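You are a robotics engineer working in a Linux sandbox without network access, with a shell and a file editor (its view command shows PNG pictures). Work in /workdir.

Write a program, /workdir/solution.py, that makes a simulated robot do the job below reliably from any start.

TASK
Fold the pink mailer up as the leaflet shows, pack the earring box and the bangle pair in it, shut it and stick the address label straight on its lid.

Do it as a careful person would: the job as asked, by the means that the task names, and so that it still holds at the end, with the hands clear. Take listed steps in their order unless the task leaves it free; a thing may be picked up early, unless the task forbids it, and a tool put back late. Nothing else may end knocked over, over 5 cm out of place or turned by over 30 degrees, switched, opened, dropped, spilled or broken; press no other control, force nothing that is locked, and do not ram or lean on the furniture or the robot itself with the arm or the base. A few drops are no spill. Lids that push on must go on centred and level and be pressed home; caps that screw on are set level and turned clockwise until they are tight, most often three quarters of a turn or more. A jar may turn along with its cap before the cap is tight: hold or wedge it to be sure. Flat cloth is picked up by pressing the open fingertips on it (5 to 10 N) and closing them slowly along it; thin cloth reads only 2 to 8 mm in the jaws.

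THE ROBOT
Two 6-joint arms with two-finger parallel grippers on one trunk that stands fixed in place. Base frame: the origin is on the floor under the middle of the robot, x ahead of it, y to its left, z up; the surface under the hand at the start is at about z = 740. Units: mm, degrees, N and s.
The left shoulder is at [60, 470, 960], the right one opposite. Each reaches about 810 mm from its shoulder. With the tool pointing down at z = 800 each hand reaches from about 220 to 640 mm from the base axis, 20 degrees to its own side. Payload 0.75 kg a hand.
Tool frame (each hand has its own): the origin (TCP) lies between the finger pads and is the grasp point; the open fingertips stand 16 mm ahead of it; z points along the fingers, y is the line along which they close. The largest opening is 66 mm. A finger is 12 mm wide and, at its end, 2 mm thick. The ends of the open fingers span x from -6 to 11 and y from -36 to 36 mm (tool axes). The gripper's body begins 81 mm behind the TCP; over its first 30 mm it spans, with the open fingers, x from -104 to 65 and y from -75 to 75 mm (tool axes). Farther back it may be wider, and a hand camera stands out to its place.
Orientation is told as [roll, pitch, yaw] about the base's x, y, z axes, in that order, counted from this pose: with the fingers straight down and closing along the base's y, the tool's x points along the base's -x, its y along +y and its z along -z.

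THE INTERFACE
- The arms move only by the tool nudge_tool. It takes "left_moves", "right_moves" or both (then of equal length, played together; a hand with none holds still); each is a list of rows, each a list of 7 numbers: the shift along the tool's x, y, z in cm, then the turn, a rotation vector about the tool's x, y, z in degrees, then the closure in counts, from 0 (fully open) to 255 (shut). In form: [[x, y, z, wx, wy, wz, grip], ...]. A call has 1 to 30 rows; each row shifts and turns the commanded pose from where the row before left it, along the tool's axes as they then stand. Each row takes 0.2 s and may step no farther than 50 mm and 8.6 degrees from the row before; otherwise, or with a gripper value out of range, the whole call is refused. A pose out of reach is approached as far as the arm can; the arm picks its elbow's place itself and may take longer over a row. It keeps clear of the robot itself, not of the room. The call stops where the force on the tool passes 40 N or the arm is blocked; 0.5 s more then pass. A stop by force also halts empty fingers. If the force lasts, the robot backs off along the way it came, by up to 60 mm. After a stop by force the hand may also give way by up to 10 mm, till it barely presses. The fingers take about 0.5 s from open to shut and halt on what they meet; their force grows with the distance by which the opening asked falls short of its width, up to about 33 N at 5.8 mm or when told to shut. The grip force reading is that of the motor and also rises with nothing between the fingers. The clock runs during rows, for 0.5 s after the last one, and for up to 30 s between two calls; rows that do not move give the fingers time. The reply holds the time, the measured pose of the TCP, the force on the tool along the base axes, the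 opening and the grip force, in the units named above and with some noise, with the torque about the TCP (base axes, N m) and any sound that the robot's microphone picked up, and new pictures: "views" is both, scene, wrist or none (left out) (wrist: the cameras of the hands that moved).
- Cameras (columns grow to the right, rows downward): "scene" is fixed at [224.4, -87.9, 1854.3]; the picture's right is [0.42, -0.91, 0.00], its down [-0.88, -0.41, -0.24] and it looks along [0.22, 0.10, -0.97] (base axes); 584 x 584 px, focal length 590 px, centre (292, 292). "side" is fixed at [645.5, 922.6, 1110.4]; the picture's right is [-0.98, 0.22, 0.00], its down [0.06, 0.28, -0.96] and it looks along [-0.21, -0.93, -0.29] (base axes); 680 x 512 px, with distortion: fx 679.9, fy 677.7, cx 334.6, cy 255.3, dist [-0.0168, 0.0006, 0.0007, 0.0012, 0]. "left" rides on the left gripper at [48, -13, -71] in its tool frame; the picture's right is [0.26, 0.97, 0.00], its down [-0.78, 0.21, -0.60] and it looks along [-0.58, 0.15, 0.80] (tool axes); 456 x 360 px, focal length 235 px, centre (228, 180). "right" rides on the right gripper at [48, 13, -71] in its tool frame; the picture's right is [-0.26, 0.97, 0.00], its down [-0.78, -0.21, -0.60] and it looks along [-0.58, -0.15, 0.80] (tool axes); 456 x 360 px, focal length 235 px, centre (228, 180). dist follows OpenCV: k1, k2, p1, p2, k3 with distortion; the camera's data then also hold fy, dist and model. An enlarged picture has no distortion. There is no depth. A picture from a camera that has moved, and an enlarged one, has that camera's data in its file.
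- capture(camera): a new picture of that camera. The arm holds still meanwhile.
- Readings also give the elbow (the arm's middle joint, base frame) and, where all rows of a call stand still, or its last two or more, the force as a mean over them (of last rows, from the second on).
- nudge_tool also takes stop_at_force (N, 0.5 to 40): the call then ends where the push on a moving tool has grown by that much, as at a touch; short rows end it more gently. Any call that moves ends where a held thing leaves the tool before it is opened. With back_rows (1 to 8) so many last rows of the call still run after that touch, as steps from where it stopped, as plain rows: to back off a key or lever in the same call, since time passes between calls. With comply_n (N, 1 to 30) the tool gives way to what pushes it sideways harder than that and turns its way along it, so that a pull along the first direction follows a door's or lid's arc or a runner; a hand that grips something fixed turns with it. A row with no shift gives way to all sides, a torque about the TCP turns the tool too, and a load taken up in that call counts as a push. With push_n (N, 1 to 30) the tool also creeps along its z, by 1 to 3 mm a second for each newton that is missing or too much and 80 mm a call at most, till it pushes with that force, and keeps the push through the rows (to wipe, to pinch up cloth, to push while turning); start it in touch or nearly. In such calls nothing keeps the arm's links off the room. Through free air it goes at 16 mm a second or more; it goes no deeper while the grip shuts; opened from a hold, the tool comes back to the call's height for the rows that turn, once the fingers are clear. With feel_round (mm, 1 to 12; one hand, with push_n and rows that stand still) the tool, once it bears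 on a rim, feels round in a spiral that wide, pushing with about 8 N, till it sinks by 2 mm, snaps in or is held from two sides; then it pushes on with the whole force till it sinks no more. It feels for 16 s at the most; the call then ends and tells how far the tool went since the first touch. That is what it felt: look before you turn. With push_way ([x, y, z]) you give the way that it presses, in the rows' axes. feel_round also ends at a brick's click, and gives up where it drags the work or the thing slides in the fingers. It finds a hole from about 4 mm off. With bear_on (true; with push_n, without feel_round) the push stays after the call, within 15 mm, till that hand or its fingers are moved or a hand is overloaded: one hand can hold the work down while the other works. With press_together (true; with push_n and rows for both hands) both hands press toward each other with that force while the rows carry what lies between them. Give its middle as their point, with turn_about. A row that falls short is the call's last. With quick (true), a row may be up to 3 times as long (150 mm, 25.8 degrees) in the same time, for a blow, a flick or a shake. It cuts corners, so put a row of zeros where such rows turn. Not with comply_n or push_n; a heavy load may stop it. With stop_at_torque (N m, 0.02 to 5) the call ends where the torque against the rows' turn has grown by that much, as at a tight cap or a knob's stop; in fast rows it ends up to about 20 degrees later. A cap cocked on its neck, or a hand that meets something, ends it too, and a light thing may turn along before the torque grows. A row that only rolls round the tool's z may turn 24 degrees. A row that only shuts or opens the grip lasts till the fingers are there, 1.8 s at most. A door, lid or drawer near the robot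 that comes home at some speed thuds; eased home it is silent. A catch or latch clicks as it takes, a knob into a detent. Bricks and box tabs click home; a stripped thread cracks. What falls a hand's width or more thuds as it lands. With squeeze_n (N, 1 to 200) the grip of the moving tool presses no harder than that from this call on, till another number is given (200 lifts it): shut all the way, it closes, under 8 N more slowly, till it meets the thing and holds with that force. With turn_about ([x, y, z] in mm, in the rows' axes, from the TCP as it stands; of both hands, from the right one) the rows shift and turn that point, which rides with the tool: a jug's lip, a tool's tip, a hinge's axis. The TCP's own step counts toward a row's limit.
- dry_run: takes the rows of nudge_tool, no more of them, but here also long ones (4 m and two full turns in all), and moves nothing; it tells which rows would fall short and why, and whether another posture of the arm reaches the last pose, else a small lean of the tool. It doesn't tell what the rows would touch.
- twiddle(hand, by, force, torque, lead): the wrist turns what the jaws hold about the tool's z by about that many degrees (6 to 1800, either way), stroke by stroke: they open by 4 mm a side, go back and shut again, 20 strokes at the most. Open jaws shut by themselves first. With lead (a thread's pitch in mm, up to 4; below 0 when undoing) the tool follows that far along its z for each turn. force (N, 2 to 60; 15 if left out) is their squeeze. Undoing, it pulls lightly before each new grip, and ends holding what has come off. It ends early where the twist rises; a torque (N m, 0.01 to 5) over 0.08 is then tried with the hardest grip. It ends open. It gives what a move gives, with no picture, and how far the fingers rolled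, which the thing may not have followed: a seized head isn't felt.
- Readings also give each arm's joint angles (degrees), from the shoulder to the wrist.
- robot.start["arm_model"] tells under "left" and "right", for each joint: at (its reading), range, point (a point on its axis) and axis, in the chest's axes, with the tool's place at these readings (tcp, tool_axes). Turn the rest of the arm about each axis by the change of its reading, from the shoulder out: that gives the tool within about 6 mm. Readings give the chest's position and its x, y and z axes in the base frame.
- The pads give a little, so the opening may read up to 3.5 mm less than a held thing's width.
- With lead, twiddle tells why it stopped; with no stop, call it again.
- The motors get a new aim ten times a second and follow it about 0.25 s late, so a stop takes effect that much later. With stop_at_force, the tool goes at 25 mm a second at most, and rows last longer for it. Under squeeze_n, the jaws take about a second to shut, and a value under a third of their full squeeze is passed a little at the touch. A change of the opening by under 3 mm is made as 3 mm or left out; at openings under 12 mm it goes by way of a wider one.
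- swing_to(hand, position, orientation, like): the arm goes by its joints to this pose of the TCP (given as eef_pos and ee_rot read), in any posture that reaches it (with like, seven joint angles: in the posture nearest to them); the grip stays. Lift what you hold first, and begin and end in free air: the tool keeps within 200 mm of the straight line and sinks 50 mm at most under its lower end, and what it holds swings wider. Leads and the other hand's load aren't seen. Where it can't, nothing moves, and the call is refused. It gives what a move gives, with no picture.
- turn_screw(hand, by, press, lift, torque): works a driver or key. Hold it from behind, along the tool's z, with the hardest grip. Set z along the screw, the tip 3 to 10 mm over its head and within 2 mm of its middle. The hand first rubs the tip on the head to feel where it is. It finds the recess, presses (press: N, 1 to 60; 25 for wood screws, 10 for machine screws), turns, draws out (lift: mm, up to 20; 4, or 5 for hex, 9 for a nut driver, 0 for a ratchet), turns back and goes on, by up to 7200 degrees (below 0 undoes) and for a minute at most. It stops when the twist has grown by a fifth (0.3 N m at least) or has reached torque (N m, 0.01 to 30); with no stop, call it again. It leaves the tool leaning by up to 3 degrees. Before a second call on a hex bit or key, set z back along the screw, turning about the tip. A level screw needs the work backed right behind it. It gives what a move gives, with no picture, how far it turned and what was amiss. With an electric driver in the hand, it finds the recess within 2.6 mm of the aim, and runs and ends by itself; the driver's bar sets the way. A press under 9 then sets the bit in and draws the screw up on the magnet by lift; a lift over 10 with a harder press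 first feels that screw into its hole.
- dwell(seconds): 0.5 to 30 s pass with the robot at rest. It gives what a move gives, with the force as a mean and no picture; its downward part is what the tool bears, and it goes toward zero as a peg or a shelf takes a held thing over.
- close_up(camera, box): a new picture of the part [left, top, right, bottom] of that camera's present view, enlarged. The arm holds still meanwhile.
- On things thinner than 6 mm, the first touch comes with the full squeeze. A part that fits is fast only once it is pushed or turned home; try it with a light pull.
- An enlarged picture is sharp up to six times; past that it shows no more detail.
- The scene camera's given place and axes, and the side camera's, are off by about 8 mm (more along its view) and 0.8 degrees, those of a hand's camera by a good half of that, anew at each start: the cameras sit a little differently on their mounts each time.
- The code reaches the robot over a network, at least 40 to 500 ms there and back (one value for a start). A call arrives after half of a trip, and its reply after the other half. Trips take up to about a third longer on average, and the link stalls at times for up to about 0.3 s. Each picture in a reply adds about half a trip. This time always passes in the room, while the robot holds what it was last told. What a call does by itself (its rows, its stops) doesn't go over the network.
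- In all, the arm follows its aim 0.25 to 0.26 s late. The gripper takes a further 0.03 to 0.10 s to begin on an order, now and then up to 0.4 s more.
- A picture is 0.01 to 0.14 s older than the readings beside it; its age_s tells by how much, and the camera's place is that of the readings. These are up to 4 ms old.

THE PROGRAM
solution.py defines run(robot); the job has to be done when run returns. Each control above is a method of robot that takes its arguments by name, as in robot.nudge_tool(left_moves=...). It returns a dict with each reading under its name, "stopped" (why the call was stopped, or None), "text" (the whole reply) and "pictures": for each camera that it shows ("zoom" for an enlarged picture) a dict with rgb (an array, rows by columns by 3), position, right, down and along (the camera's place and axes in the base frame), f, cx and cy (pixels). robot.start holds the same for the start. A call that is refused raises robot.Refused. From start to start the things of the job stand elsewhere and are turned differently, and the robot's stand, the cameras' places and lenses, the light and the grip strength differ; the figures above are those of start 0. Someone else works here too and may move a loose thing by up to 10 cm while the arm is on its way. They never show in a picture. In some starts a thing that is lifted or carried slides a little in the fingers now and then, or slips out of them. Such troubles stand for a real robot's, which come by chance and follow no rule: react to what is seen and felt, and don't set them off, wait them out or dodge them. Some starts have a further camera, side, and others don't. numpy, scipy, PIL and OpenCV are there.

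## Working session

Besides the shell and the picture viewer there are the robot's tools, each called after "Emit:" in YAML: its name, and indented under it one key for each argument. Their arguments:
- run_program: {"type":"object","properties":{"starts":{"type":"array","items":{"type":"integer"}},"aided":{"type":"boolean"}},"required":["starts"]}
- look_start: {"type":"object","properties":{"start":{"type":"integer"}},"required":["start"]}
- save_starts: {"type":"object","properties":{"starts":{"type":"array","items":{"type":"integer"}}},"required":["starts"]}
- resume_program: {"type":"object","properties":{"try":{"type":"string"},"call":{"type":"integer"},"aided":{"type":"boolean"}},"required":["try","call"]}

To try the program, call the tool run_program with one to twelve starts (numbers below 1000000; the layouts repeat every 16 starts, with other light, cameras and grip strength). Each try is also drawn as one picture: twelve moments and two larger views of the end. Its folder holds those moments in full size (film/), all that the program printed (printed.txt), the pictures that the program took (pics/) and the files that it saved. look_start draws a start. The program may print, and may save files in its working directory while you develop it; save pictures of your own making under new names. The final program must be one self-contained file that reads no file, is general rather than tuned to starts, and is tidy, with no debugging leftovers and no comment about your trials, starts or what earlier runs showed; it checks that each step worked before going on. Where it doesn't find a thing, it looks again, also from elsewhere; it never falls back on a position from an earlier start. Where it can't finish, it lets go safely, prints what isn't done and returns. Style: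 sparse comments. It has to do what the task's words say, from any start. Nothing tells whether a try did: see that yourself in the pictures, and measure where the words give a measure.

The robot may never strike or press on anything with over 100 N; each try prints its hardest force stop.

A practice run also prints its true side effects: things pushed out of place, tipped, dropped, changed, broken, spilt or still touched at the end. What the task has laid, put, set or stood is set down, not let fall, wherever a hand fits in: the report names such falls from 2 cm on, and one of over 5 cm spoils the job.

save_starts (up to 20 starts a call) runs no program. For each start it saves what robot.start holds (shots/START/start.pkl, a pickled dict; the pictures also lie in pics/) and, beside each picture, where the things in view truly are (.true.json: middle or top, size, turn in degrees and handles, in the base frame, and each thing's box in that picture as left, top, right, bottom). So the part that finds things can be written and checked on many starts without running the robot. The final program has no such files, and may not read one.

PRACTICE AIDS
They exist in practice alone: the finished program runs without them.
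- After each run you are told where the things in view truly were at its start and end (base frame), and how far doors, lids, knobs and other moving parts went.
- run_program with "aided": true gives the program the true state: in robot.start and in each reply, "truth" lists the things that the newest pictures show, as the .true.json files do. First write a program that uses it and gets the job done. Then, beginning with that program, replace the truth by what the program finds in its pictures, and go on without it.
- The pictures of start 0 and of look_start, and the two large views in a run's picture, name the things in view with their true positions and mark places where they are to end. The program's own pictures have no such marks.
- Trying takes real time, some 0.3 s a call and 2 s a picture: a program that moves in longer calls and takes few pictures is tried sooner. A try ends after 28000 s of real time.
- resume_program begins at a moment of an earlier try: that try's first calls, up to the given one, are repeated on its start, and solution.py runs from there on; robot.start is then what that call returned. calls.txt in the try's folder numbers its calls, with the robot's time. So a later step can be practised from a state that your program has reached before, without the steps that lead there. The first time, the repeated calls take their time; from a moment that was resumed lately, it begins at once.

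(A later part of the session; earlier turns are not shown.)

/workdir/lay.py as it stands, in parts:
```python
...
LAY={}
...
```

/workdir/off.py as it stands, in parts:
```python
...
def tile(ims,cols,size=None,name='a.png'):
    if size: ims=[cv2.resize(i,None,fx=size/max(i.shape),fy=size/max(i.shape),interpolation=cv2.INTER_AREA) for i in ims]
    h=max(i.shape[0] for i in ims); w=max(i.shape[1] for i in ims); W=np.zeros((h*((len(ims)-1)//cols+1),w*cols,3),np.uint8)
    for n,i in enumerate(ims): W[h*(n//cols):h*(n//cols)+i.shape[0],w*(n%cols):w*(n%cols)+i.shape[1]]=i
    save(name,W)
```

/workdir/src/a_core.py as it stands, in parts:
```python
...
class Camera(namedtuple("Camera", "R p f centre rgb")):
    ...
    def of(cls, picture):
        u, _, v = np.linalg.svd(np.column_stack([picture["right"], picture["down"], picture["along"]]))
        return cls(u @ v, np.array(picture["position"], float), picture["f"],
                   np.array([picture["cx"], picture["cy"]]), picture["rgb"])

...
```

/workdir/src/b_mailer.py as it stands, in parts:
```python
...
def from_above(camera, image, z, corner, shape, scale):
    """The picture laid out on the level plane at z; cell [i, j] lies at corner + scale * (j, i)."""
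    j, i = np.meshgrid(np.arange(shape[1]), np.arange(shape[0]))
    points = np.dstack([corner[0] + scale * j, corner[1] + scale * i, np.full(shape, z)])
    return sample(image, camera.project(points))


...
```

```bash
cd /workdir; cat x/e12.py; cat runs/024_start3/notes.txt | cut -c1-200; cat runs/026_start3/notes.txt | cut -c1-200 | head -12; grep -n "swing_to" runs/028_start3/calls.txt; sed -n '50,70p' runs/024_start3/calls.txt | tr '\n' ';'
```

```text
def experiment(job):
    rig=job.rig; L,R=job.left,job.right
    zt=tilt(45,180); f=lambda x,z,g: finger(job,[x,83.5,z],zt,-Y,g,X)
    rig.move({R:job.pose([130,83,110],zt,-Y,30)},step=25)
    rig.swing(R,job.pose([150,83,110],zt,-Y,30),np.array([30,20,90,-100,-40,140])); note(R.q)
    rig.move({R:[f(140,25,30),f(130,4,30)]},step=12); rig.settle(R); peek(job,'low',('right',))
    eg=lambda th,beta,psi,gap,**k: ear_grip(job,1,1,th,beta,psi,gap,**k)
    rig.move({R:[f(113,3,30),f(108,10,26),eg(0,45,0,12,d=32),eg(0,45,0,8,d=15)]},step=5); peek(job,'scooped',('right',))
    checkpoint(job,'scooped')
    rig.move({R:[eg(0,47,0,5),eg(15,42,10,5),eg(30,35,20,5),eg(45,25,30,5)]},step=7); peek(job,'45',('side',))
    rig.move({R:eg(45,25,30,0)},rest=2)
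    rig.move({R:[eg(60,16,30,0),eg(75,8,30,0),eg(90,0,30,0)]},step=7); peek(job,'90',('side',))
    checkpoint(job,'up')
    rig.move({R:[eg(105,-8,30,0),eg(120,-15,30,0)]},step=7); peek(job,'120',('side',))
    rig.move({R:[eg(130,-20,30,0),eg(140,-25,30,0)]},step=7); peek(job,'140',('side','scene'))
    rig.move({R:[eg(120,-15,30,0),eg(100,-5,30,0),eg(88,0,30,0)]},step=10)
    rig.move({R:[eg(88,0,30,16),eg(88,0,30,16,back=70)]},step=10); peek(job,'free',('side','right'))
64 [ 27.5 28. 103.6 -114.3 -43.8 162.7]
66 low L [-136. -0.7 2.6] miss [8. 9.7 15.3] w 0.0 F [-1 1 21] | R [119.6 83.5 14.3] miss [0.2 -0. -0.3] w 30.0 F [1 -2 2] 
67  truth: Lt=1 Rbe=17 | [-0.7 8.8 1. ] 1 0
68 scooped R [91.9 84.5 11.6] miss [1.3 1. -0.5] w 8.8 F [2 -2 2] 
69  truth: Lbe=1 Lfe=1 Lo=1 Lt=1 Rbe=31 | [-0.7 8.8 4. ] 1 1
70 45 R [91.4 73.2 31.1] miss [-1.3 3.3 2.8] w 8.8 F [0 -1 2] 
71  truth: B=17 Lbe=3 Lfe=5 Lo=5 Lt=1 Rbe=32 | [-0.6 6.8 9. ] 0 5
73 90 R [93. 55.2 36.3] miss [-1. 3.7 2.9] w 1.9 F [-3 3 -2] 
74  truth: B=89 Lbe=-3 Lfe=3 Lo=3 Lt=2 Rbe=3 | [-0.7 10.8 6. ] 2 3
75 120 R [93.8 44.7 34.7] miss [0.3 6. 3.7] w 2.1 F [-1 4 -1] 
76  truth: Lbe=-4 Lfe=3 Lw=-27 Lo=3 Lt=2 Rbe=-10 | [-0.7 9.8 6. ] 1 3
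77 140 L [-135.3 -1.4 2.6] miss [8.6 8.9 15.3] w 0.0 F [1 1 21] | R [94.2 37.3 28.7] miss [1.5 6.5 2.2] w 1.9 F [-2 4 -2] 
79  truth: Lbe=-7 Lfe=2 Lw=-11 Lo=2 Lt=2 Rbe=-21 | [0.4 7.8 5. ] 1 2
81 free R [151.8 53.7 69.3] miss [-2.8 -0.1 0.9] w 15.8 F [-2 2 -2] 
83  truth: Lbe=-1 Lfe=1 Lt=1 Rbe=3 | [0.4 7.8 2. ] 0 0
107 slid r 47.3 ang 1 z 0.5 side -0.6 F [10 -2 7]
108 pried r 44.2 ang 50 z 33.9 side -2.1 F [2 0 -1]
113 low L [-146.8 -0.6 2.4] miss [7.1 12. 17.6] w 0.0 F [0 0 21] | R [118.8 -83.3 13.5] miss [-0.2 0.2 -0.7] w 28.8 F [0 -1 2] 
114  truth: Lbe=-9 Lfe=1 Lw=1 Lt=1 Rfe=23 | [-1.2 6.8 2. ] -1 0
116 pinched R [90.2 -81.3 11.2] miss [0.6 2.2 -0.4] w 1.9 F [5 -1 4] 
119 168 L [-149.6 1.2 2.2] miss [4.3 13.8 17.4] w 0.0 F [-3 0 23] | R [86. -25.9 19.6] miss [-8.4 -3.6 8.1] w 4.8 F [4 -6 11] 
120  truth: F=147 Lbe=-9 Lfe=-27 Lt=2 Rbe=-9 Rfe=-43 Ro=1 | [-4.5 13.7 1. ] 1 0
122 free L [-149.  0.9 2.3] miss [4.9 13.5 17.5] w 0.0 F [-2 0 22] | R [154.9 -50.4 97.9] miss [-0.4 0.5 -1.4] w 15.8 F [-2 1 -2] 
123  truth: Lbe=-9 Lfe=-11 Lw=1 Lt=2 Rfe=-11 | [-3.4 11.7 2. ] 0 0
127 ear 1 pushed R [56. 26.1 12.2] miss [0.8 1.3 -1.8] w 0.0 F [3 -2 1] 
128  truth: B=78 F=85 Lbe=-9 Lfe=-11 Lt=2 Rbe=131 Rfe=-11 | [-3.4 11.7 2. ] 0 0
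129 free R [130.1 8.4 53.8] miss [-0. 1.3 -0.4] w 0.0 F [-2 1 -3] 
1:1 1.4 s swing_to
2:2 3.5 s swing_to
64:64 102.3 s swing_to
83:83 140.8 s swing_to
140:140 256.0 s swing_to
50 77.5 s nudge_tool;51 80.1 s nudge_tool;52 83.0 s nudge_tool;53 87.1 s nudge_tool;54 88.4 s nudge_tool;55 88.5 s capture;56 89.7 s nudge_tool;57 90.8 s nudge_tool;58 91.9 s nudge_tool;59 92.1 s capture;60 93.8 s nudge_tool;61 95.5 s nudge_tool;62 95.6 s capture;63 98.0 s nudge_tool;64 102.3 s swing_to;65 104.8 s nudge_tool;66 105.9 s nudge_tool;67 106.0 s capture;68 109.2 s nudge_tool;69 109.3 s capture;70 113.8 s nudge_tool;
```

```bash
cd /workdir; cat > t1.py <<'E'
from lay import *
ims=[]
for s in range(16):
    st=pickle.load(open(f'shots/{s}/start.pkl','rb')); cam=Camera.of(st['pictures']['scene']); T=LAY[s]
    a,b=np.array(T['earring box']['centre']),np.array(T['bangle pair']['centre']); m=(a+b)/2
    g=from_above(cam,cam.rgb.astype(np.float32),760,m[:2]-115,(230,230),1.0)
    l=from_above(cam,cam.rgb.astype(np.float32),815,np.array(T['address label']['centre'][:2])-[80,115],(230,230),1.0)
    ims.append(np.uint8(np.nan_to_num(np.hstack([g,l])[::-1])))
tile(ims,4)
E
python3 t1.py; ls pics | head; ls runs/002_start0/pics | head -30
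```

```text
000_left.json
000_left.png
000_right.json
000_right.png
000_scene.json
000_scene.png
000_side.json
000_side.png
003_scene.json
003_scene.png
004_zoom.json
004_zoom.png
005_zoom.json
005_zoom.png
006_zoom.json
006_zoom.png
007_zoom.json
007_zoom.png
008_zoom.json
008_zoom.png
009_zoom.json
009_zoom.png
010_zoom.json
010_zoom.png
011_zoom.json
011_zoom.png
012_side.json
012_side.png
013_zoom.json
013_zoom.png
```

View /workdir/a.png

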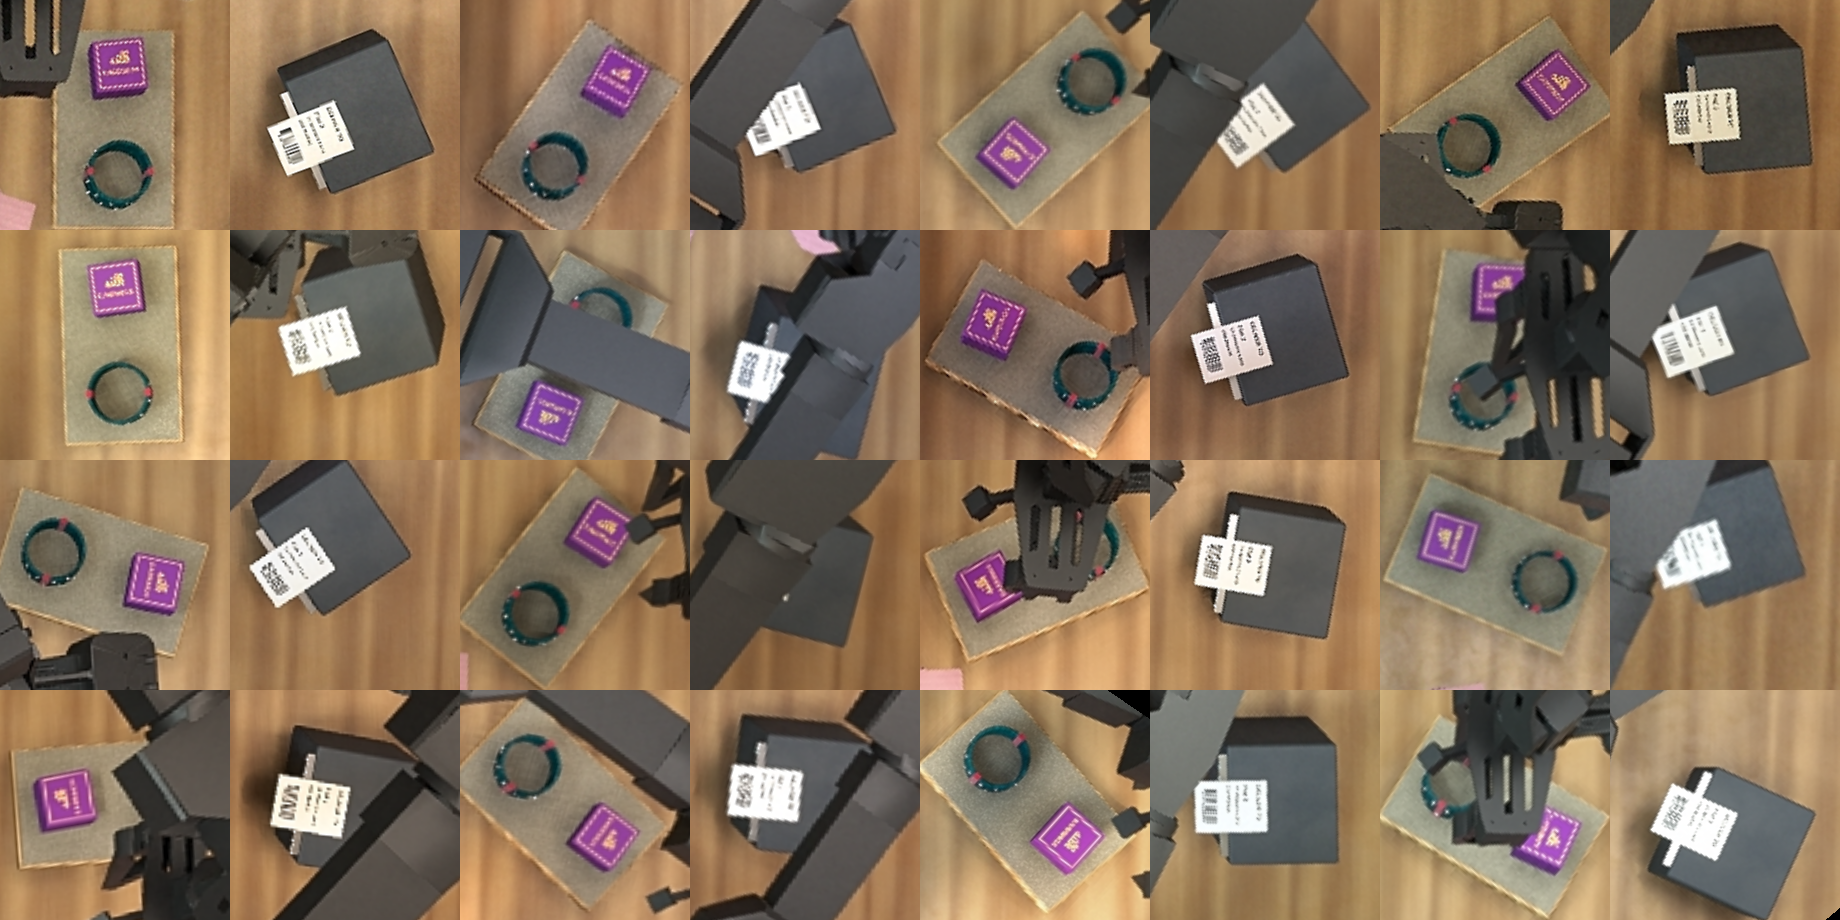

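```bash
cd /workdir && ls && wc -l src/*.py x/h.py dev.py off.py geo.py lay.py build.py && cat src/a_core.py
```

```text
a.png
build.py
dev.py
geo.py
kin.py
lay.py
lib0.py
mont.py
off.py
old
pics
rect.py
runs
shots
show.sh
solution.py
src
start0
t1.py
t2.py
t3.py
t4.py
t5.py
t6.py
t7.py
t_find.py
vis0.py
x
  327 src/a_core.py
  309 src/b_mailer.py
   45 src/c_job.py
  135 x/h.py
  183 dev.py
   29 off.py
   42 geo.py
   24 lay.py
   13 build.py
 1107 total
"""Fold the pink mailer, pack it, shut it and label it."""
from collections import namedtuple

import cv2
import numpy as np
from scipy.optimize import least_squares
from scipy.spatial.transform import Rotation

TABLE = 740.0
CARD = 2.9
TIP = np.array([3.5, 0.0, 16.0])
OPEN = 66.0
X, Y, Z = np.eye(3)

Pose = namedtuple("Pose", "p R gap")


class Trouble(Exception):
    """A step that could not be done."""


def turn(vector):
    return Rotation.from_rotvec(np.array(vector, float), degrees=True).as_matrix()


def turn_of(matrix):
    return Rotation.from_matrix(matrix).as_rotvec(degrees=True)


def spin(axis, degrees):
    c, s = cosd(degrees), sind(degrees)
    x, y, z = axis
    cross = np.array([[0, -z, y], [z, 0, -x], [-y, x, 0]])
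    return c * np.eye(3) + s * cross + (1 - c) * np.outer(axis, axis)


def cosd(degrees):
    return np.cos(np.radians(degrees))


def sind(degrees):
    return np.sin(np.radians(degrees))


def atand(y, x):
    return np.degrees(np.arctan2(y, x))


def wrap(degrees, period=360):
    return (degrees + period / 2) % period - period / 2


def norm(v):
    return float(np.linalg.norm(v))


def unit(v):
    return np.asarray(v, float) / norm(v)


def axes(z, x):
    """Tool axes with the fingers along z and the tool's x as near to x as can be."""
    z = unit(z)
    x = unit(np.asarray(x, float) - z * np.dot(x, z))
    return np.column_stack([x, np.cross(z, x), z])


DOWN = axes(-Z, -X)


def blend(a, b, t):
    return Pose(a.p + t * (b.p - a.p), a.R @ turn(t * turn_of(a.R.T @ b.R)), a.gap + t * (b.gap - a.gap))


def shifted(pose, by):
    return pose._replace(p=pose.p + by)


# ---------------------------------------------------------------- the arms

class Arm:
    """Kinematics, calibration and friction of one arm. Poses are those of the fingertips' middle."""

    LOW = np.array([-175, -104, 2, -175, -105, -175])
    HIGH = np.array([175, 70, 178, 175, 126, 175])
    SOFT = np.array([0.65, 0.25, 0.27, 0.6, 0.5, 4.5])
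    UPPER, FORE, HAND = np.array([60.0, 0, 300]), 300.0, 199.75

    def __init__(self, name, start):
        self.name = name
        self.side = 1 if name == "left" else -1
        self.shoulder = np.array(start["arm_model"][name]["point"][1]) + np.round(start["chest position"])
        self.offset = np.zeros(6)
        self.give = np.array([0, 0.108, 0.12, 0.8, 0.5, 0] if self.side > 0 else [0, 0.131, 0.06, 0.8, 0.85, 0])
        self.read(start)
        p, R = self.forward(self.q)
        camera = Camera.of(start["pictures"][name])
        self.mount = R.T @ camera.R, R.T @ (camera.p - p)
        self.restart(self.q)

    def chain(self, q):
        """TCP, tool axes, and each joint's point and axis."""
        R = spin(Z, -self.side * q[0])
        hinge = R[:, 1]
        R = R @ spin(Y, q[1])
        elbow = self.shoulder + R @ self.UPPER
        R = R @ spin(Y, q[2])
        fore = R[:, 2]
        wrist = elbow + self.FORE * fore
        R = R @ spin(Z, -self.side * q[3])
        pitch = R[:, 1]
        R = R @ spin(Y, q[4]) @ spin(Z, -self.side * q[5])
        points = np.array([self.shoulder, self.shoulder, elbow, wrist, wrist, wrist])
        ways = np.array([-self.side * Z, hinge, hinge, -self.side * fore, pitch, -self.side * R[:, 2]])
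        return wrist + self.HAND * R[:, 2], R, points, ways

    def forward(self, q):
        return self.chain(q)[:2]

    def solve(self, p, R, near):
        """Joint angles for a pose of the TCP, on the wrist's branch nearest to `near`."""
        d = p - self.HAND * R[:, 2] - self.shoulder
        upper, reach = norm(self.UPPER), norm(d)
        if not 60 < reach < upper + self.FORE - 2:
            raise Trouble(f"out of the {self.name} arm's reach")
        kink = atand(self.UPPER[0], self.UPPER[2])
        bend = np.degrees(np.arccos((reach ** 2 - upper ** 2 - self.FORE ** 2) / (2 * upper * self.FORE)))
        lift = atand(np.hypot(d[0], d[1]), d[2]) - atand(self.FORE * sind(bend), upper + self.FORE * cosd(bend))
        arm = [-self.side * atand(d[1], d[0]), lift - kink, bend + kink]
        W = (spin(Z, -self.side * arm[0]) @ spin(Y, arm[1] + arm[2])).T @ R
        roll, twist = -self.side * atand(W[1, 2], W[0, 2]), -self.side * atand(W[2, 1], -W[2, 0])
        pitch = atand(np.hypot(W[0, 2], W[1, 2]), W[2, 2])
        both = [np.array(arm + [wrap(roll + k), pitch * (-1 if k else 1), wrap(twist + k)]) for k in (0, 180)]
        return min(both, key=lambda q: norm(q - near))

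    def joints(self, pose, near=None):
        """The readings at which the fingertips truly stand at a pose."""
        near = self.q_goal if near is None else near
        q = self.solve(pose.p - pose.R @ TIP, pose.R, near + self.offset) - self.offset
        if (q < self.LOW + 2.5).any() or (q > self.HIGH - 2.5).any():
            raise Trouble(f"beyond the {self.name} arm's joint limits")
        return q

    def pose_at(self, q, gap):
        p, R = self.forward(q + self.offset)
        return Pose(p + R @ TIP, R, gap)

    def read(self, reply):
        R = Rotation.from_euler("xyz", reply[self.name + "_ee_rot"], degrees=True).as_matrix() @ DOWN
        rough = np.delete(reply[self.name + "_joint angles"], 2)
        fine = self.solve(np.array(reply[self.name + "_eef_pos"]), R, rough)
        self.q = (rough + fine) / 2 if abs(fine - rough).max() < 1 else rough
        self.width = reply[self.name + "_width"]
        self.force = np.array(reply[self.name + "_contact_force"])

    @property
    def here(self):
        return self.pose_at(self.q, self.width)

    @property
    def miss(self):
        return self.here.p - self.goal.p

    def restart(self, q_aim):
        self.aim = self.forward(q_aim)
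        self.q_goal = self.q.copy()
        self.goal = self.pose_at(self.q, self.width)
        self.lean = np.zeros(6)
        self.trim = np.zeros(6)

    def weight(self, q):
        """Each joint's torque from the arm's own weight, N m."""
        _, R, points, ways = self.chain(q)
        shoulder, elbow, wrist = points[1:4]
        fore = (wrist - elbow) / self.FORE
        parts = [(0.8, shoulder + 0.72 * (elbow - shoulder), 1), (0.79, elbow + 106 * fore, 2),
                 (0.32, elbow + 251 * fore, 3), (0.41, wrist + 47 * R[:, 2], 4), (0.7, wrist + R @ [-20, 0, 111], 5)]
        torque = np.zeros(6)
        for mass, centre, last in parts:
            lever = centre - points
            torque[:last + 1] += (9.81e-3 * mass * (ways[:, 1] * lever[:, 0] - ways[:, 0] * lever[:, 1]))[:last + 1]
        return torque

    def command(self, q):
        """The motors' aim that brings the joints to q against weight and friction."""
        self.lean = np.clip(self.lean + (q - self.q_goal) / 0.12, -1, 1)
        self.q_goal = q
        load = self.weight(q)
        friction = np.array([0.29, 0.25 + 0.046 * abs(load[1]), 0.4, 0.15, 0.12, 0.24])
        return np.clip(q - self.give * load + self.lean * friction + self.trim, self.LOW + 0.5, self.HIGH - 0.5)

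    def pressing(self, pose, force):
        """The pose to aim at for the fingertips to stay at `pose` and push with this force."""
        q = self.joints(pose)
        *_, points, ways = self.chain(q + self.offset)
        torque = (ways * np.cross((pose.p - points) / 1000, force)).sum(1)
        return self.pose_at(q + self.SOFT * torque, pose.gap)

    def row(self, q, gap):
        p, R = self.forward(self.command(q))
        old_p, old_R = self.aim
        self.aim = p, R
        grip = int(round(255 * (1 - np.clip(gap, 0, OPEN) / OPEN)))
        return (old_R.T @ (p - old_p) / 10).tolist() + turn_of(old_R.T @ R).tolist() + [grip]

    def correct(self):
        """Take what the joints still lack into the next command."""
        lack = self.q_goal - self.q
        for j in np.flatnonzero(abs(lack) > [0.06, 0.06, 0.08, 0.15, 0.15, 0.3]):
            self.trim[j] = np.clip(self.trim[j] + 0.8 * lack[j], -1.2, 1.2)
            self.lean[j] = np.sign(lack[j])

    def camera(self, picture):
        p, R = self.forward(self.q + self.offset)
        return Camera.of(picture)._replace(R=R @ self.mount[0], p=p + R @ self.mount[1])


class Camera(namedtuple("Camera", "R p f centre rgb")):
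    @classmethod
    def of(cls, picture):
        u, _, v = np.linalg.svd(np.column_stack([picture["right"], picture["down"], picture["along"]]))
        return cls(u @ v, np.array(picture["position"], float), picture["f"],
                   np.array([picture["cx"], picture["cy"]]), picture["rgb"])

    def project(self, points):
        d = (points - self.p) @ self.R
        return self.centre + self.f * d[..., :2] / np.maximum(d[..., 2:], 1)

    def cast(self, pixels, z):
        """Where the rays through these pixels meet the level plane at z."""
        d = (np.asarray(pixels, float) - self.centre) / self.f
        d = np.concatenate([d, np.ones_like(d[..., :1])], -1) @ self.R.T
        return self.p + d * (z - self.p[2]) / d[..., 2:]

    def moved(self, x):
        return self._replace(R=turn(x[3:6]) @ self.R, p=self.p + x[:3])


class Rig:
    """Both arms and the cameras."""

    def __init__(self, robot):
        self.robot = robot
        self.left, self.right = self.arms = Arm("left", robot.start), Arm("right", robot.start)
        self.scene = Camera.of(robot.start["pictures"]["scene"])
        self.heard = ""

    def call(self, name, **arguments):
        reply = getattr(self.robot, name)(**arguments)
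        self.heard += reply["text"]
        if "left_eef_pos" in reply:
            for arm in self.arms:
                arm.read(reply)
        return reply

    def swing(self, arm, pose, near=None):
        """Go to a pose through free air; this also makes the arm's aim known again."""
        q = arm.joints(pose, arm.q if near is None else near)
        p, R = arm.forward(q)
        angles = Rotation.from_matrix(R @ DOWN).as_euler("xyz", degrees=True)
        self.call("swing_to", hand=arm.name, position=p.tolist(), orientation=angles.tolist(),
                  like=np.insert(q, 2, 0).tolist())
        arm.restart(q)
        arm.goal, arm.q_goal = pose._replace(gap=arm.goal.gap), q

    def play(self, tracks, **options):
        """Run lists of (joints, gap), one entry for each row."""
        count = max(map(len, tracks.values()))
        for first in range(0, count, 30):
            rows = {}
            for arm, track in tracks.items():
                part = [track[min(i, len(track) - 1)] for i in range(first, min(first + 30, count))]
                rows[arm.name + "_moves"] = [arm.row(q, gap) for q, gap in part]
                arm.goal = arm.pose_at(*part[-1])
            reply = self.call("nudge_tool", views="none", **rows, **options)
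            if reply["stopped"] or "out of reach" in reply["text"]:
                for arm in tracks:
                    gap = arm.goal.gap
                    arm.restart(arm.q - arm.give * arm.weight(arm.q))
                    arm.goal = arm.goal._replace(gap=gap)
                raise Trouble(f"the arm was stopped: {reply['stopped']}")

    def move(self, ways, step=5.0, rest=0, by_joints=False, **options):
        """Lead each arm through its poses, `step` mm a row; the arms pass their n-th poses together."""
        ways = {arm: [arm.goal] + ([way] if isinstance(way, Pose) else list(way)) for arm, way in ways.items()}
        tracks = {arm: [(arm.q_goal, arm.goal.gap)] for arm in ways}
        for k in range(1, max(map(len, ways.values()))):
            legs = {arm: (way[min(k - 1, len(way) - 1)], way[min(k, len(way) - 1)]) for arm, way in ways.items()}
            ends = {arm: (tracks[arm][-1][0], arm.joints(b, tracks[arm][-1][0])) for arm, (a, b) in legs.items()}
            pace = min(1.5 + step / 3, 6.5)
            count = max(max(norm(b.p - a.p) / step, norm(turn_of(a.R.T @ b.R)) / pace,
                            abs(ends[arm][1] - ends[arm][0]).max() / (1.2 * pace), abs(b.gap - a.gap) / (3 * step))
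                        for arm, (a, b) in legs.items())
            count = max(1, int(np.ceil(count - 0.05)))
            for arm, (a, b) in legs.items():
                for t in np.arange(1, count + 1) / count:
                    pose = blend(a, b, t)
                    q = ends[arm][0] * (1 - t) + ends[arm][1] * t if by_joints else arm.joints(pose, tracks[arm][-1][0])
                    tracks[arm].append((q, pose.gap))
        self.play({arm: track[1:] + track[-1:] * rest for arm, track in tracks.items()}, **options)

    def settle(self, *arms, within=0.8, tries=3):
        """Work off what friction leaves between the fingertips and their goal, in free air."""
        for _ in range(tries):
            off = [arm for arm in arms if norm(arm.miss) > within]
            if not off:
                break
            for arm in off:
                arm.correct()
            self.play({arm: [(arm.q_goal, arm.goal.gap)] * 2 for arm in off})

    def look(self, arm):
        self.play({arm: [(arm.q_goal, arm.goal.gap)]})
        return arm.camera(self.call("capture", camera=arm.name)["pictures"][arm.name])

    def overview(self, points=None):
        """A picture of the scene camera, enlarged to take in these points."""
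        if points is None:
            picture = self.call("capture", camera="scene")["pictures"]["scene"]
        else:
            pixels = self.scene.project(np.asarray(points))
            size = np.array(self.scene.rgb.shape[1::-1])
            half = np.clip(np.ptp(pixels, axis=0).max() / 2, size.min() / 12, size.min() / 2)
            middle = np.clip((pixels.min(0) + pixels.max(0)) / 2, half, size - half)
            box = [int(v) for v in np.r_[middle - half, middle + half]]
            picture = self.call("close_up", camera="scene", box=box)["pictures"]["zoom"]
        return Camera.of(picture)._replace(R=self.scene.R, p=self.scene.p)
```

```bash
cd /workdir && cat src/b_mailer.py
```

```text
# ---------------------------------------------------------------- the mailer's shape

def both_halves(half):
    return half + [(-x, y) for x, y in half[::-1]]


def blank_panels():
    """Each panel's parent, a point and the way of its crease, and its outline on the flat blank.

    The mailer's own axes: x to its right, y to its back, z up from the table under the floor's middle.
    """
    ear = [(80, 54.5), (122.8, 54.5), (126.9, 58.6), (126.9, 96.4), (102, 110.7), (80, 112.2)]
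    wing = [(72.4, 116.8), (80.8, 117.6), (89.5, 121.3), (98.7, 127), (107.9, 135.5), (116.6, 145.7),
            (125.6, 158.8), (125.6, 188.3), (72.4, 207.2)]
    panels = {
        "floor": (None, (0, 0), X, both_halves([(83.3, -51.5), (83.3, 51.5)])),
        "front": ("floor", (0, -51.5), -X,
                  both_halves([(0.01, -103.5), (7.6, -106.6), (10.7, -114.2), (80, -114.2), (80, -51.5)])),
        "back": ("floor", (0, 51.5), X, both_halves([(80, 51.5), (80, 114.6)])),
        "lid": ("back", (0, 114.6), X, both_halves([(72.4, 114.6), (72.4, 214.3)])),
        "tuck": ("lid", (0, 214.3), X,
                 both_halves([(67.2, 214.3), (67.2, 248.5), (65.5, 257), (61.2, 264), (54.3, 268.5), (44.6, 270.7)])),
    }
    for s in (1, -1):
        sided = {
            "outer": ("floor", 83.3, [(83.3, -51.5), (89, -52.8), (146.2, -52.8), (146.2, 52.8), (89, 52.8), (83.3, 51.5)]),
            "top": (("outer", s), 146.2, [(146.2, -48.7), (153.2, -48.7), (153.2, 48.7), (146.2, 48.7)]),
            "inner": (("top", s), 153.2, [(153.2, -48.7), (213.2, -45.8), (213.2, -10.2), (216, -8.5), (216, 8.5),
                                          (213.2, 10.2), (213.2, 45.8), (153.2, 48.7)]),
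            "front ear": ("front", 80, [(x, -y) for x, y in ear[::-1]]),
            "back ear": ("back", 80, ear),
            "wing": ("lid", 72.4, wing),
        }
        for name, (parent, crease, outline) in sided.items():
            panels[name, s] = (parent, (s * crease, 0), -s * Y, [(s * x, y) for x, y in outline[::s]])
    return {name: (parent, np.array([*point, CARD / 2]), way, np.array(outline, float))
            for name, (parent, point, way, outline) in panels.items()}


PANELS = blank_panels()
SLOTS = [np.array([(x - 2.3, -10.8), (x - 2.3, 10.8), (x + 2.3, 10.8), (x + 2.3, -10.8)]) for x in (76.5, -76.5)]


def flat_cells():
    """The blank in cells of 1 mm that hold their panel's number from 1; cell [i, j] is at x = j - 230, y = i - 130."""
    cells = np.zeros((420, 460), np.uint8)
    for number, (*_, outline) in enumerate(PANELS.values(), 1):
        cv2.fillPoly(cells, [np.int32(np.round((outline + [230, 130]) * 16))], number, shift=4)
    return cv2.fillPoly(cells, [np.int32(slot + [230.5, 130.5]) for slot in SLOTS], 0)


def panel_edges(spacing=4.0):
    """Points along the panels' outlines on the flat blank, the edges' ways, their panels and which edges are cut."""
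    edges = []
    for number, (name, (parent, _, _, outline)) in enumerate(PANELS.items()):
        joined = [np.float32(panel[3]) for other, panel in PANELS.items() if other == parent or panel[0] == name]
        for ring in [outline] + (SLOTS if name == "floor" else []):
            for a, b in zip(ring, np.roll(ring, -1, 0)):
                count = int(norm(b - a) / spacing)
                for t in (np.arange(count) + 0.5) / count:
                    point = a + t * (b - a)
                    cut = all(cv2.pointPolygonTest(other, tuple(point), True) < -0.3 for other in joined)
                    edges.append(([*point, CARD / 2], [*unit(b - a), 0], number, cut))
    return map(np.array, zip(*edges))


CELLS = flat_cells()
EDGE_POINTS, EDGE_WAYS, EDGE_PANELS, EDGE_CUT = panel_edges()


class Mailer:
    """Where the mailer stands and how far each crease is folded."""

    def __init__(self, x, y, yaw, folds=None):
        self.x, self.y, self.yaw = x, y, yaw
        self.folds = dict.fromkeys(PANELS, 0.0) | (folds or {})
        self.R = spin(Z, yaw)

    def at(self, points):
        return np.asarray(points, float) @ self.R.T + [self.x, self.y, TABLE]

    def own(self, points):
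        return (np.asarray(points, float) - [self.x, self.y, TABLE]) @ self.R

    def folded(self, folds):
        return Mailer(self.x, self.y, self.yaw, self.folds | folds)

    def moved(self, by, creases=()):
        """Shifted and turned by the first three numbers, and with these creases folded on by the others."""
        folds = {name: self.folds[name] + more for name, more in zip(creases, by[3:])}
        return Mailer(self.x + by[0], self.y + by[1], self.yaw + by[2], self.folds | folds)

    def frames(self):
        """For each panel, the turn and shift that take the flat blank's points to the base frame."""
        found = {None: (self.R, self.at([0, 0, 0]))}
        for name, (parent, point, way, _) in PANELS.items():
            R, p = found[parent]
            fold = spin(way, self.folds[name])
            found[name] = R @ fold, p + R @ (point - fold @ point)
        return [np.array(part) for part in zip(*(found[name] for name in PANELS))]

    def edges(self, eye):
        """Edge points and ways with the pink on their left as the eye sees them: of the near faces, then the far."""
        R, p = (part[EDGE_PANELS] for part in self.frames())
        points = np.einsum("nij,nj->ni", R, EDGE_POINTS) + p
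        face = np.sign(((eye - points) * R[:, :, 2]).sum(1))[:, None]
        ways, half = face * np.einsum("nij,nj->ni", R, EDGE_WAYS), face * CARD / 2 * R[:, :, 2]
        return np.vstack([points + half, points - half]), np.vstack([ways, -ways])

    def depth(self, eye, points):
        """The share of the way from the eye to each point at which card is first met."""
        R, p = self.frames()
        start = np.einsum("kji,kj->ki", R, eye - p)[:, None]
        way = (points - eye) @ R
        share = (CARD / 2 - start[..., 2]) / way[..., 2]
        cell = np.clip(np.round(start + share[..., None] * way)[..., :2] + [230, 130], 0, [459, 419]).astype(int)
        met = CELLS[cell[..., 1], cell[..., 0]] == np.arange(1, len(PANELS) + 1)[:, None]
        return np.where(met & (share > 0), share, np.inf).min(0)

    def showing(self, eye):
        """At which edge points the eye sees pink give way to the room or to the pale cut of the card."""
        (near, far), (ways, _) = (np.split(part, 2) for part in self.edges(eye))
        out = np.cross(ways, eye - near)
        out /= np.linalg.norm(out, axis=1)[:, None]
        cut = EDGE_CUT & (((far - near) * out).sum(1) > 1.2)
        clear = 1 - 6 / np.linalg.norm(near - eye, axis=1)
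        over, before, beyond = (self.depth(eye, at) for at in ((near + far) / 2 + 0.7 * out, near - out, far + 2 * out))
        return np.r_[np.isfinite(before) & (cut | np.isinf(beyond)), np.isfinite(beyond) & cut] & np.tile(over > clear, 2)


def hanging_on(creases):
    """Which edge points move with these creases."""
    moving = set(creases)
    for name, (parent, *_) in PANELS.items():
        if parent in moving:
            moving.add(name)
    return np.tile(np.array([name in moving for name in PANELS])[EDGE_PANELS], 2)


# ---------------------------------------------------------------- seeing the mailer

def sample(image, pixels, outside=np.nan):
    pixels = np.clip(pixels - 0.5, -9, 9999).astype(np.float32)
    return cv2.remap(image, pixels[..., 0], pixels[..., 1], cv2.INTER_LINEAR,
                     borderMode=cv2.BORDER_CONSTANT, borderValue=[outside] * 3)


def smooth(rgb, sigma=0.7):
    return cv2.GaussianBlur(rgb.astype(np.float32), (0, 0), sigma)


def magenta(rgb):
    """How far each pixel leans to pink rather than to wood, whatever its brightness."""
    r, g, b = np.moveaxis(np.log(smooth(rgb) + 12), -1, 0)
    return r + b - 2 * g


def from_above(camera, image, z, corner, shape, scale):
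    """The picture laid out on the level plane at z; cell [i, j] lies at corner + scale * (j, i)."""
    j, i = np.meshgrid(np.arange(shape[1]), np.arange(shape[0]))
    points = np.dstack([corner[0] + scale * j, corner[1] + scale * i, np.full(shape, z)])
    return sample(image, camera.project(points))


def find_blank(camera):
    """The flat blank in a picture of the whole table, or None."""
    corner, scale, reach = np.array([-220.0, -780.0]), 4.0, 72
    rgb = from_above(camera, camera.rgb.astype(np.float32), TABLE + CARD, corner, (390, 300), scale)
    lit = np.nan_to_num(rgb).max(2) > 95
    pink = np.where(lit, np.clip((magenta(np.nan_to_num(rgb)) - 0.05) / 0.12, -1, 1), 0).astype(np.float32)
    cells = np.uint8(CELLS > 0)
    rim = cv2.dilate(cells, np.ones((29, 29), np.uint8)) - cells
    shape = np.float32(cells - 1.5 * rim)
    j, i = np.meshgrid(*[scale * np.arange(-reach, reach + 1)] * 2)
    best = (-np.inf,)
    for yaw in range(0, 360, 3):
        own = np.dstack([i * sind(yaw) + j * cosd(yaw) + 230.5, i * cosd(yaw) - j * sind(yaw) + 130.5])
        _, score, _, place = cv2.minMaxLoc(cv2.matchTemplate(pink, sample(shape, own, 0), cv2.TM_CCORR))
        best = max(best, (score * scale ** 2 / cells.sum(), yaw, place))
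    score, yaw, place = best
    return Mailer(*(corner + scale * (np.array(place) + reach)), wrap(yaw)) if score > 0.3 else None


def pink_image(rgb):
    """Pinkness for finding edges, with gaps where the dark robot is in the way."""
    image = smooth(rgb) @ np.float32([1, -2, 1])
    dark = cv2.morphologyEx(np.uint8(rgb.max(2) < 75), cv2.MORPH_OPEN, np.ones((5, 5)))
    image[cv2.dilate(dark, np.ones((5, 5))) > 0] = np.nan
    return image


def edge_falls(camera, image, points, ways, reach):
    """Each edge point's pixel and way out, steps along that way, and how much the image falls off at each."""
    pixels = camera.project(points)
    along = camera.project(points + 0.2 * ways) - pixels
    out = np.column_stack([-along[:, 1], along[:, 0]]) / np.maximum(np.hypot(*along.T), 1e-9)[:, None]
    steps = np.arange(-reach - 1.5, reach + 1.6, 0.25)
    values = sample(image, pixels[:, None] + out[:, None] * steps[:, None])
    return pixels, out, steps[4:-4], values[:, :-8] - values[:, 8:]


def seek_edges(camera, image, points, ways, reach, least=16):
    """For each point of an outline, the nearby pixel where the image falls off outward, and the way out."""
    pixels, out, steps, fall = edge_falls(camera, image, points, ways, reach)
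    fall = np.nan_to_num(fall)
    at, most = fall.argmax(1), fall.max(1)
    share = np.clip(fall - 0.6 * most[:, None], 0, None) * (abs(steps - steps[at, None]) < 2)
    offset = share @ steps / np.maximum(share.sum(1), 1e-9)
    return pixels + out * offset[:, None], out, (most > least) & (at > 0) & (at < len(steps) - 1)


def fit_edges(view, image, shown, doubt, reaches):
    """The numbers x for which view(x), a camera with edge points and ways, fits the image, and which points fit."""
    x = np.zeros(len(doubt))
    for reach in reaches:
        camera, points, ways = view(x)
        chosen = np.flatnonzero(shown(x))
        targets, out, ok = seek_edges(camera, image, points[chosen], ways[chosen], reach)

        def misses(x):
            camera, points, _ = view(x)
            return np.r_[((camera.project(points[chosen]) - targets) * out).sum(1)[ok], x / doubt]

        miss = misses(x)
        slope = np.column_stack([(misses(x + 0.01 * way) - miss) / 0.01 for way in np.eye(len(x))])
        fit = least_squares(lambda new: miss + slope @ (new - x), x, lambda _: slope.copy(), (-2 * doubt, 2 * doubt),
                            loss="cauchy", f_scale=max(0.4, reach / 6), x_scale=doubt)
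        x = fit.x
    return x, chosen[ok][abs(fit.fun[:-len(x)]) < reach / 3]


def locate_camera(camera, mailer, reaches, doubt=(30, 6)):
    """The camera's pose that fits the mailer's outline, and how many of its points fit."""
    edges, shown = mailer.edges(camera.p), mailer.showing(camera.p)
    x, fitting = fit_edges(lambda x: (camera.moved(x), *edges), pink_image(camera.rgb), lambda _: shown,
                           np.repeat(doubt, 3), reaches)
    return camera.moved(x), len(fitting)


def likeness(camera, image, mailer, chosen):
    """How well the picture bears out these of the mailer's edge points."""
    shown = chosen & mailer.showing(camera.p)
    if not shown.any():
        return 0.0
    points, ways = mailer.edges(camera.p)
    fall = edge_falls(camera, image, points[shown], ways[shown], 1.0)[3].max(1)
    return np.nansum(np.clip(fall / 25, 0, 1) - 0.4)


def locate_mailer(camera, mailer, spans=None, reach=12.0):
    """The mailer's place, and the folds of some creases within their spans; also which edge points fit."""
    spans = spans or {}
    creases = [name for name in PANELS if name in spans]
    image, eye = pink_image(camera.rgb), camera.p
    scale = camera.f / norm(eye - mailer.at([0, 0, 0]))

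    def refined(start, free, chosen, reach):
        x, fitting = fit_edges(lambda x: (camera, *start.moved(x, free).edges(eye)), image,
                               lambda x: chosen & start.moved(x, free).showing(eye),
                               np.r_[reach, reach, reach / 2, [2] * len(free)],
                               np.maximum(scale * np.geomspace(reach, 1.8, 2 + int(reach / 4)), 2))
        return start.moved(x, free), fitting

    mailer, fitting = refined(mailer, [], ~hanging_on(creases), reach)
    for k, name in enumerate(creases):
        chosen = hanging_on([name]) & ~hanging_on(creases[k + 1:])
        expected = mailer.folds[name]
        step = 0.7 if name in ("back", "lid") else 1.5
        mailer = max((mailer.folded({name: fold}) for fold in np.arange(*spans[name], step)),
                     key=lambda m: likeness(camera, image, m, chosen) - 0.03 * abs(m.folds[name] - expected))
    return refined(mailer, creases, True, 2.5) if creases else (mailer, fitting)


def locate_hand_camera(camera, mailer):
    tries = [locate_camera(camera.moved(np.r_[0, 0, 0, lean]), mailer, (25, 18, 12, 8, 5, 3))
             for lean in (0 * X, 3.5 * X, -3.5 * X, 3.5 * Y, -3.5 * Y, 4 * Z, -4 * Z)]
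    return locate_camera(max(tries, key=lambda t: t[1])[0], mailer, (3, 2))


def calibrate(arms, mailer, sights):
    """Fit the joints' offsets, the cameras' mounts and the blank's place to (arm, joints, camera) sights."""
    doubt = np.r_[np.tile([0.8, 0.6, 0.6, 2.5, 1.5, 3, 5, 5, 5, 0.3, 0.3, 0.3], len(arms)), 20, 20, 4]

    def unpack(y):
        x = y * doubt
        found = {arm: (v[:6], (turn(v[9:]) @ arm.mount[0], arm.mount[1] + v[6:9]))
                 for arm, v in zip(arms, x[:-3].reshape(-1, 12))}
        return found, Mailer(mailer.x + x[-3], mailer.y + x[-2], mailer.yaw + x[-1])

    def misses(y):
        found, placed = unpack(y)
        rest = []
        for arm, q, camera in sights:
            offset, mount = found[arm]
            p, R = arm.forward(q + offset)
            rest += [(placed.at(mailer.own(camera.p)) - p - R @ mount[1]) / 0.5,
                     turn_of(placed.R @ mailer.R.T @ camera.R @ (R @ mount[0]).T) / 0.12]
        return np.concatenate(rest + [y])

    fit = least_squares(misses, least_squares(misses, np.zeros(len(doubt))).x, loss="soft_l1", f_scale=2)
    found, placed = unpack(fit.x)
    if np.median(abs(fit.fun[:-len(doubt)])) > 2:
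        raise Trouble("the hands' pictures of the blank do not agree")
    for arm, (offset, mount) in found.items():
        arm.offset, arm.mount = offset, mount
        arm.goal = arm.pose_at(arm.q_goal, arm.goal.gap)
    return placed
```

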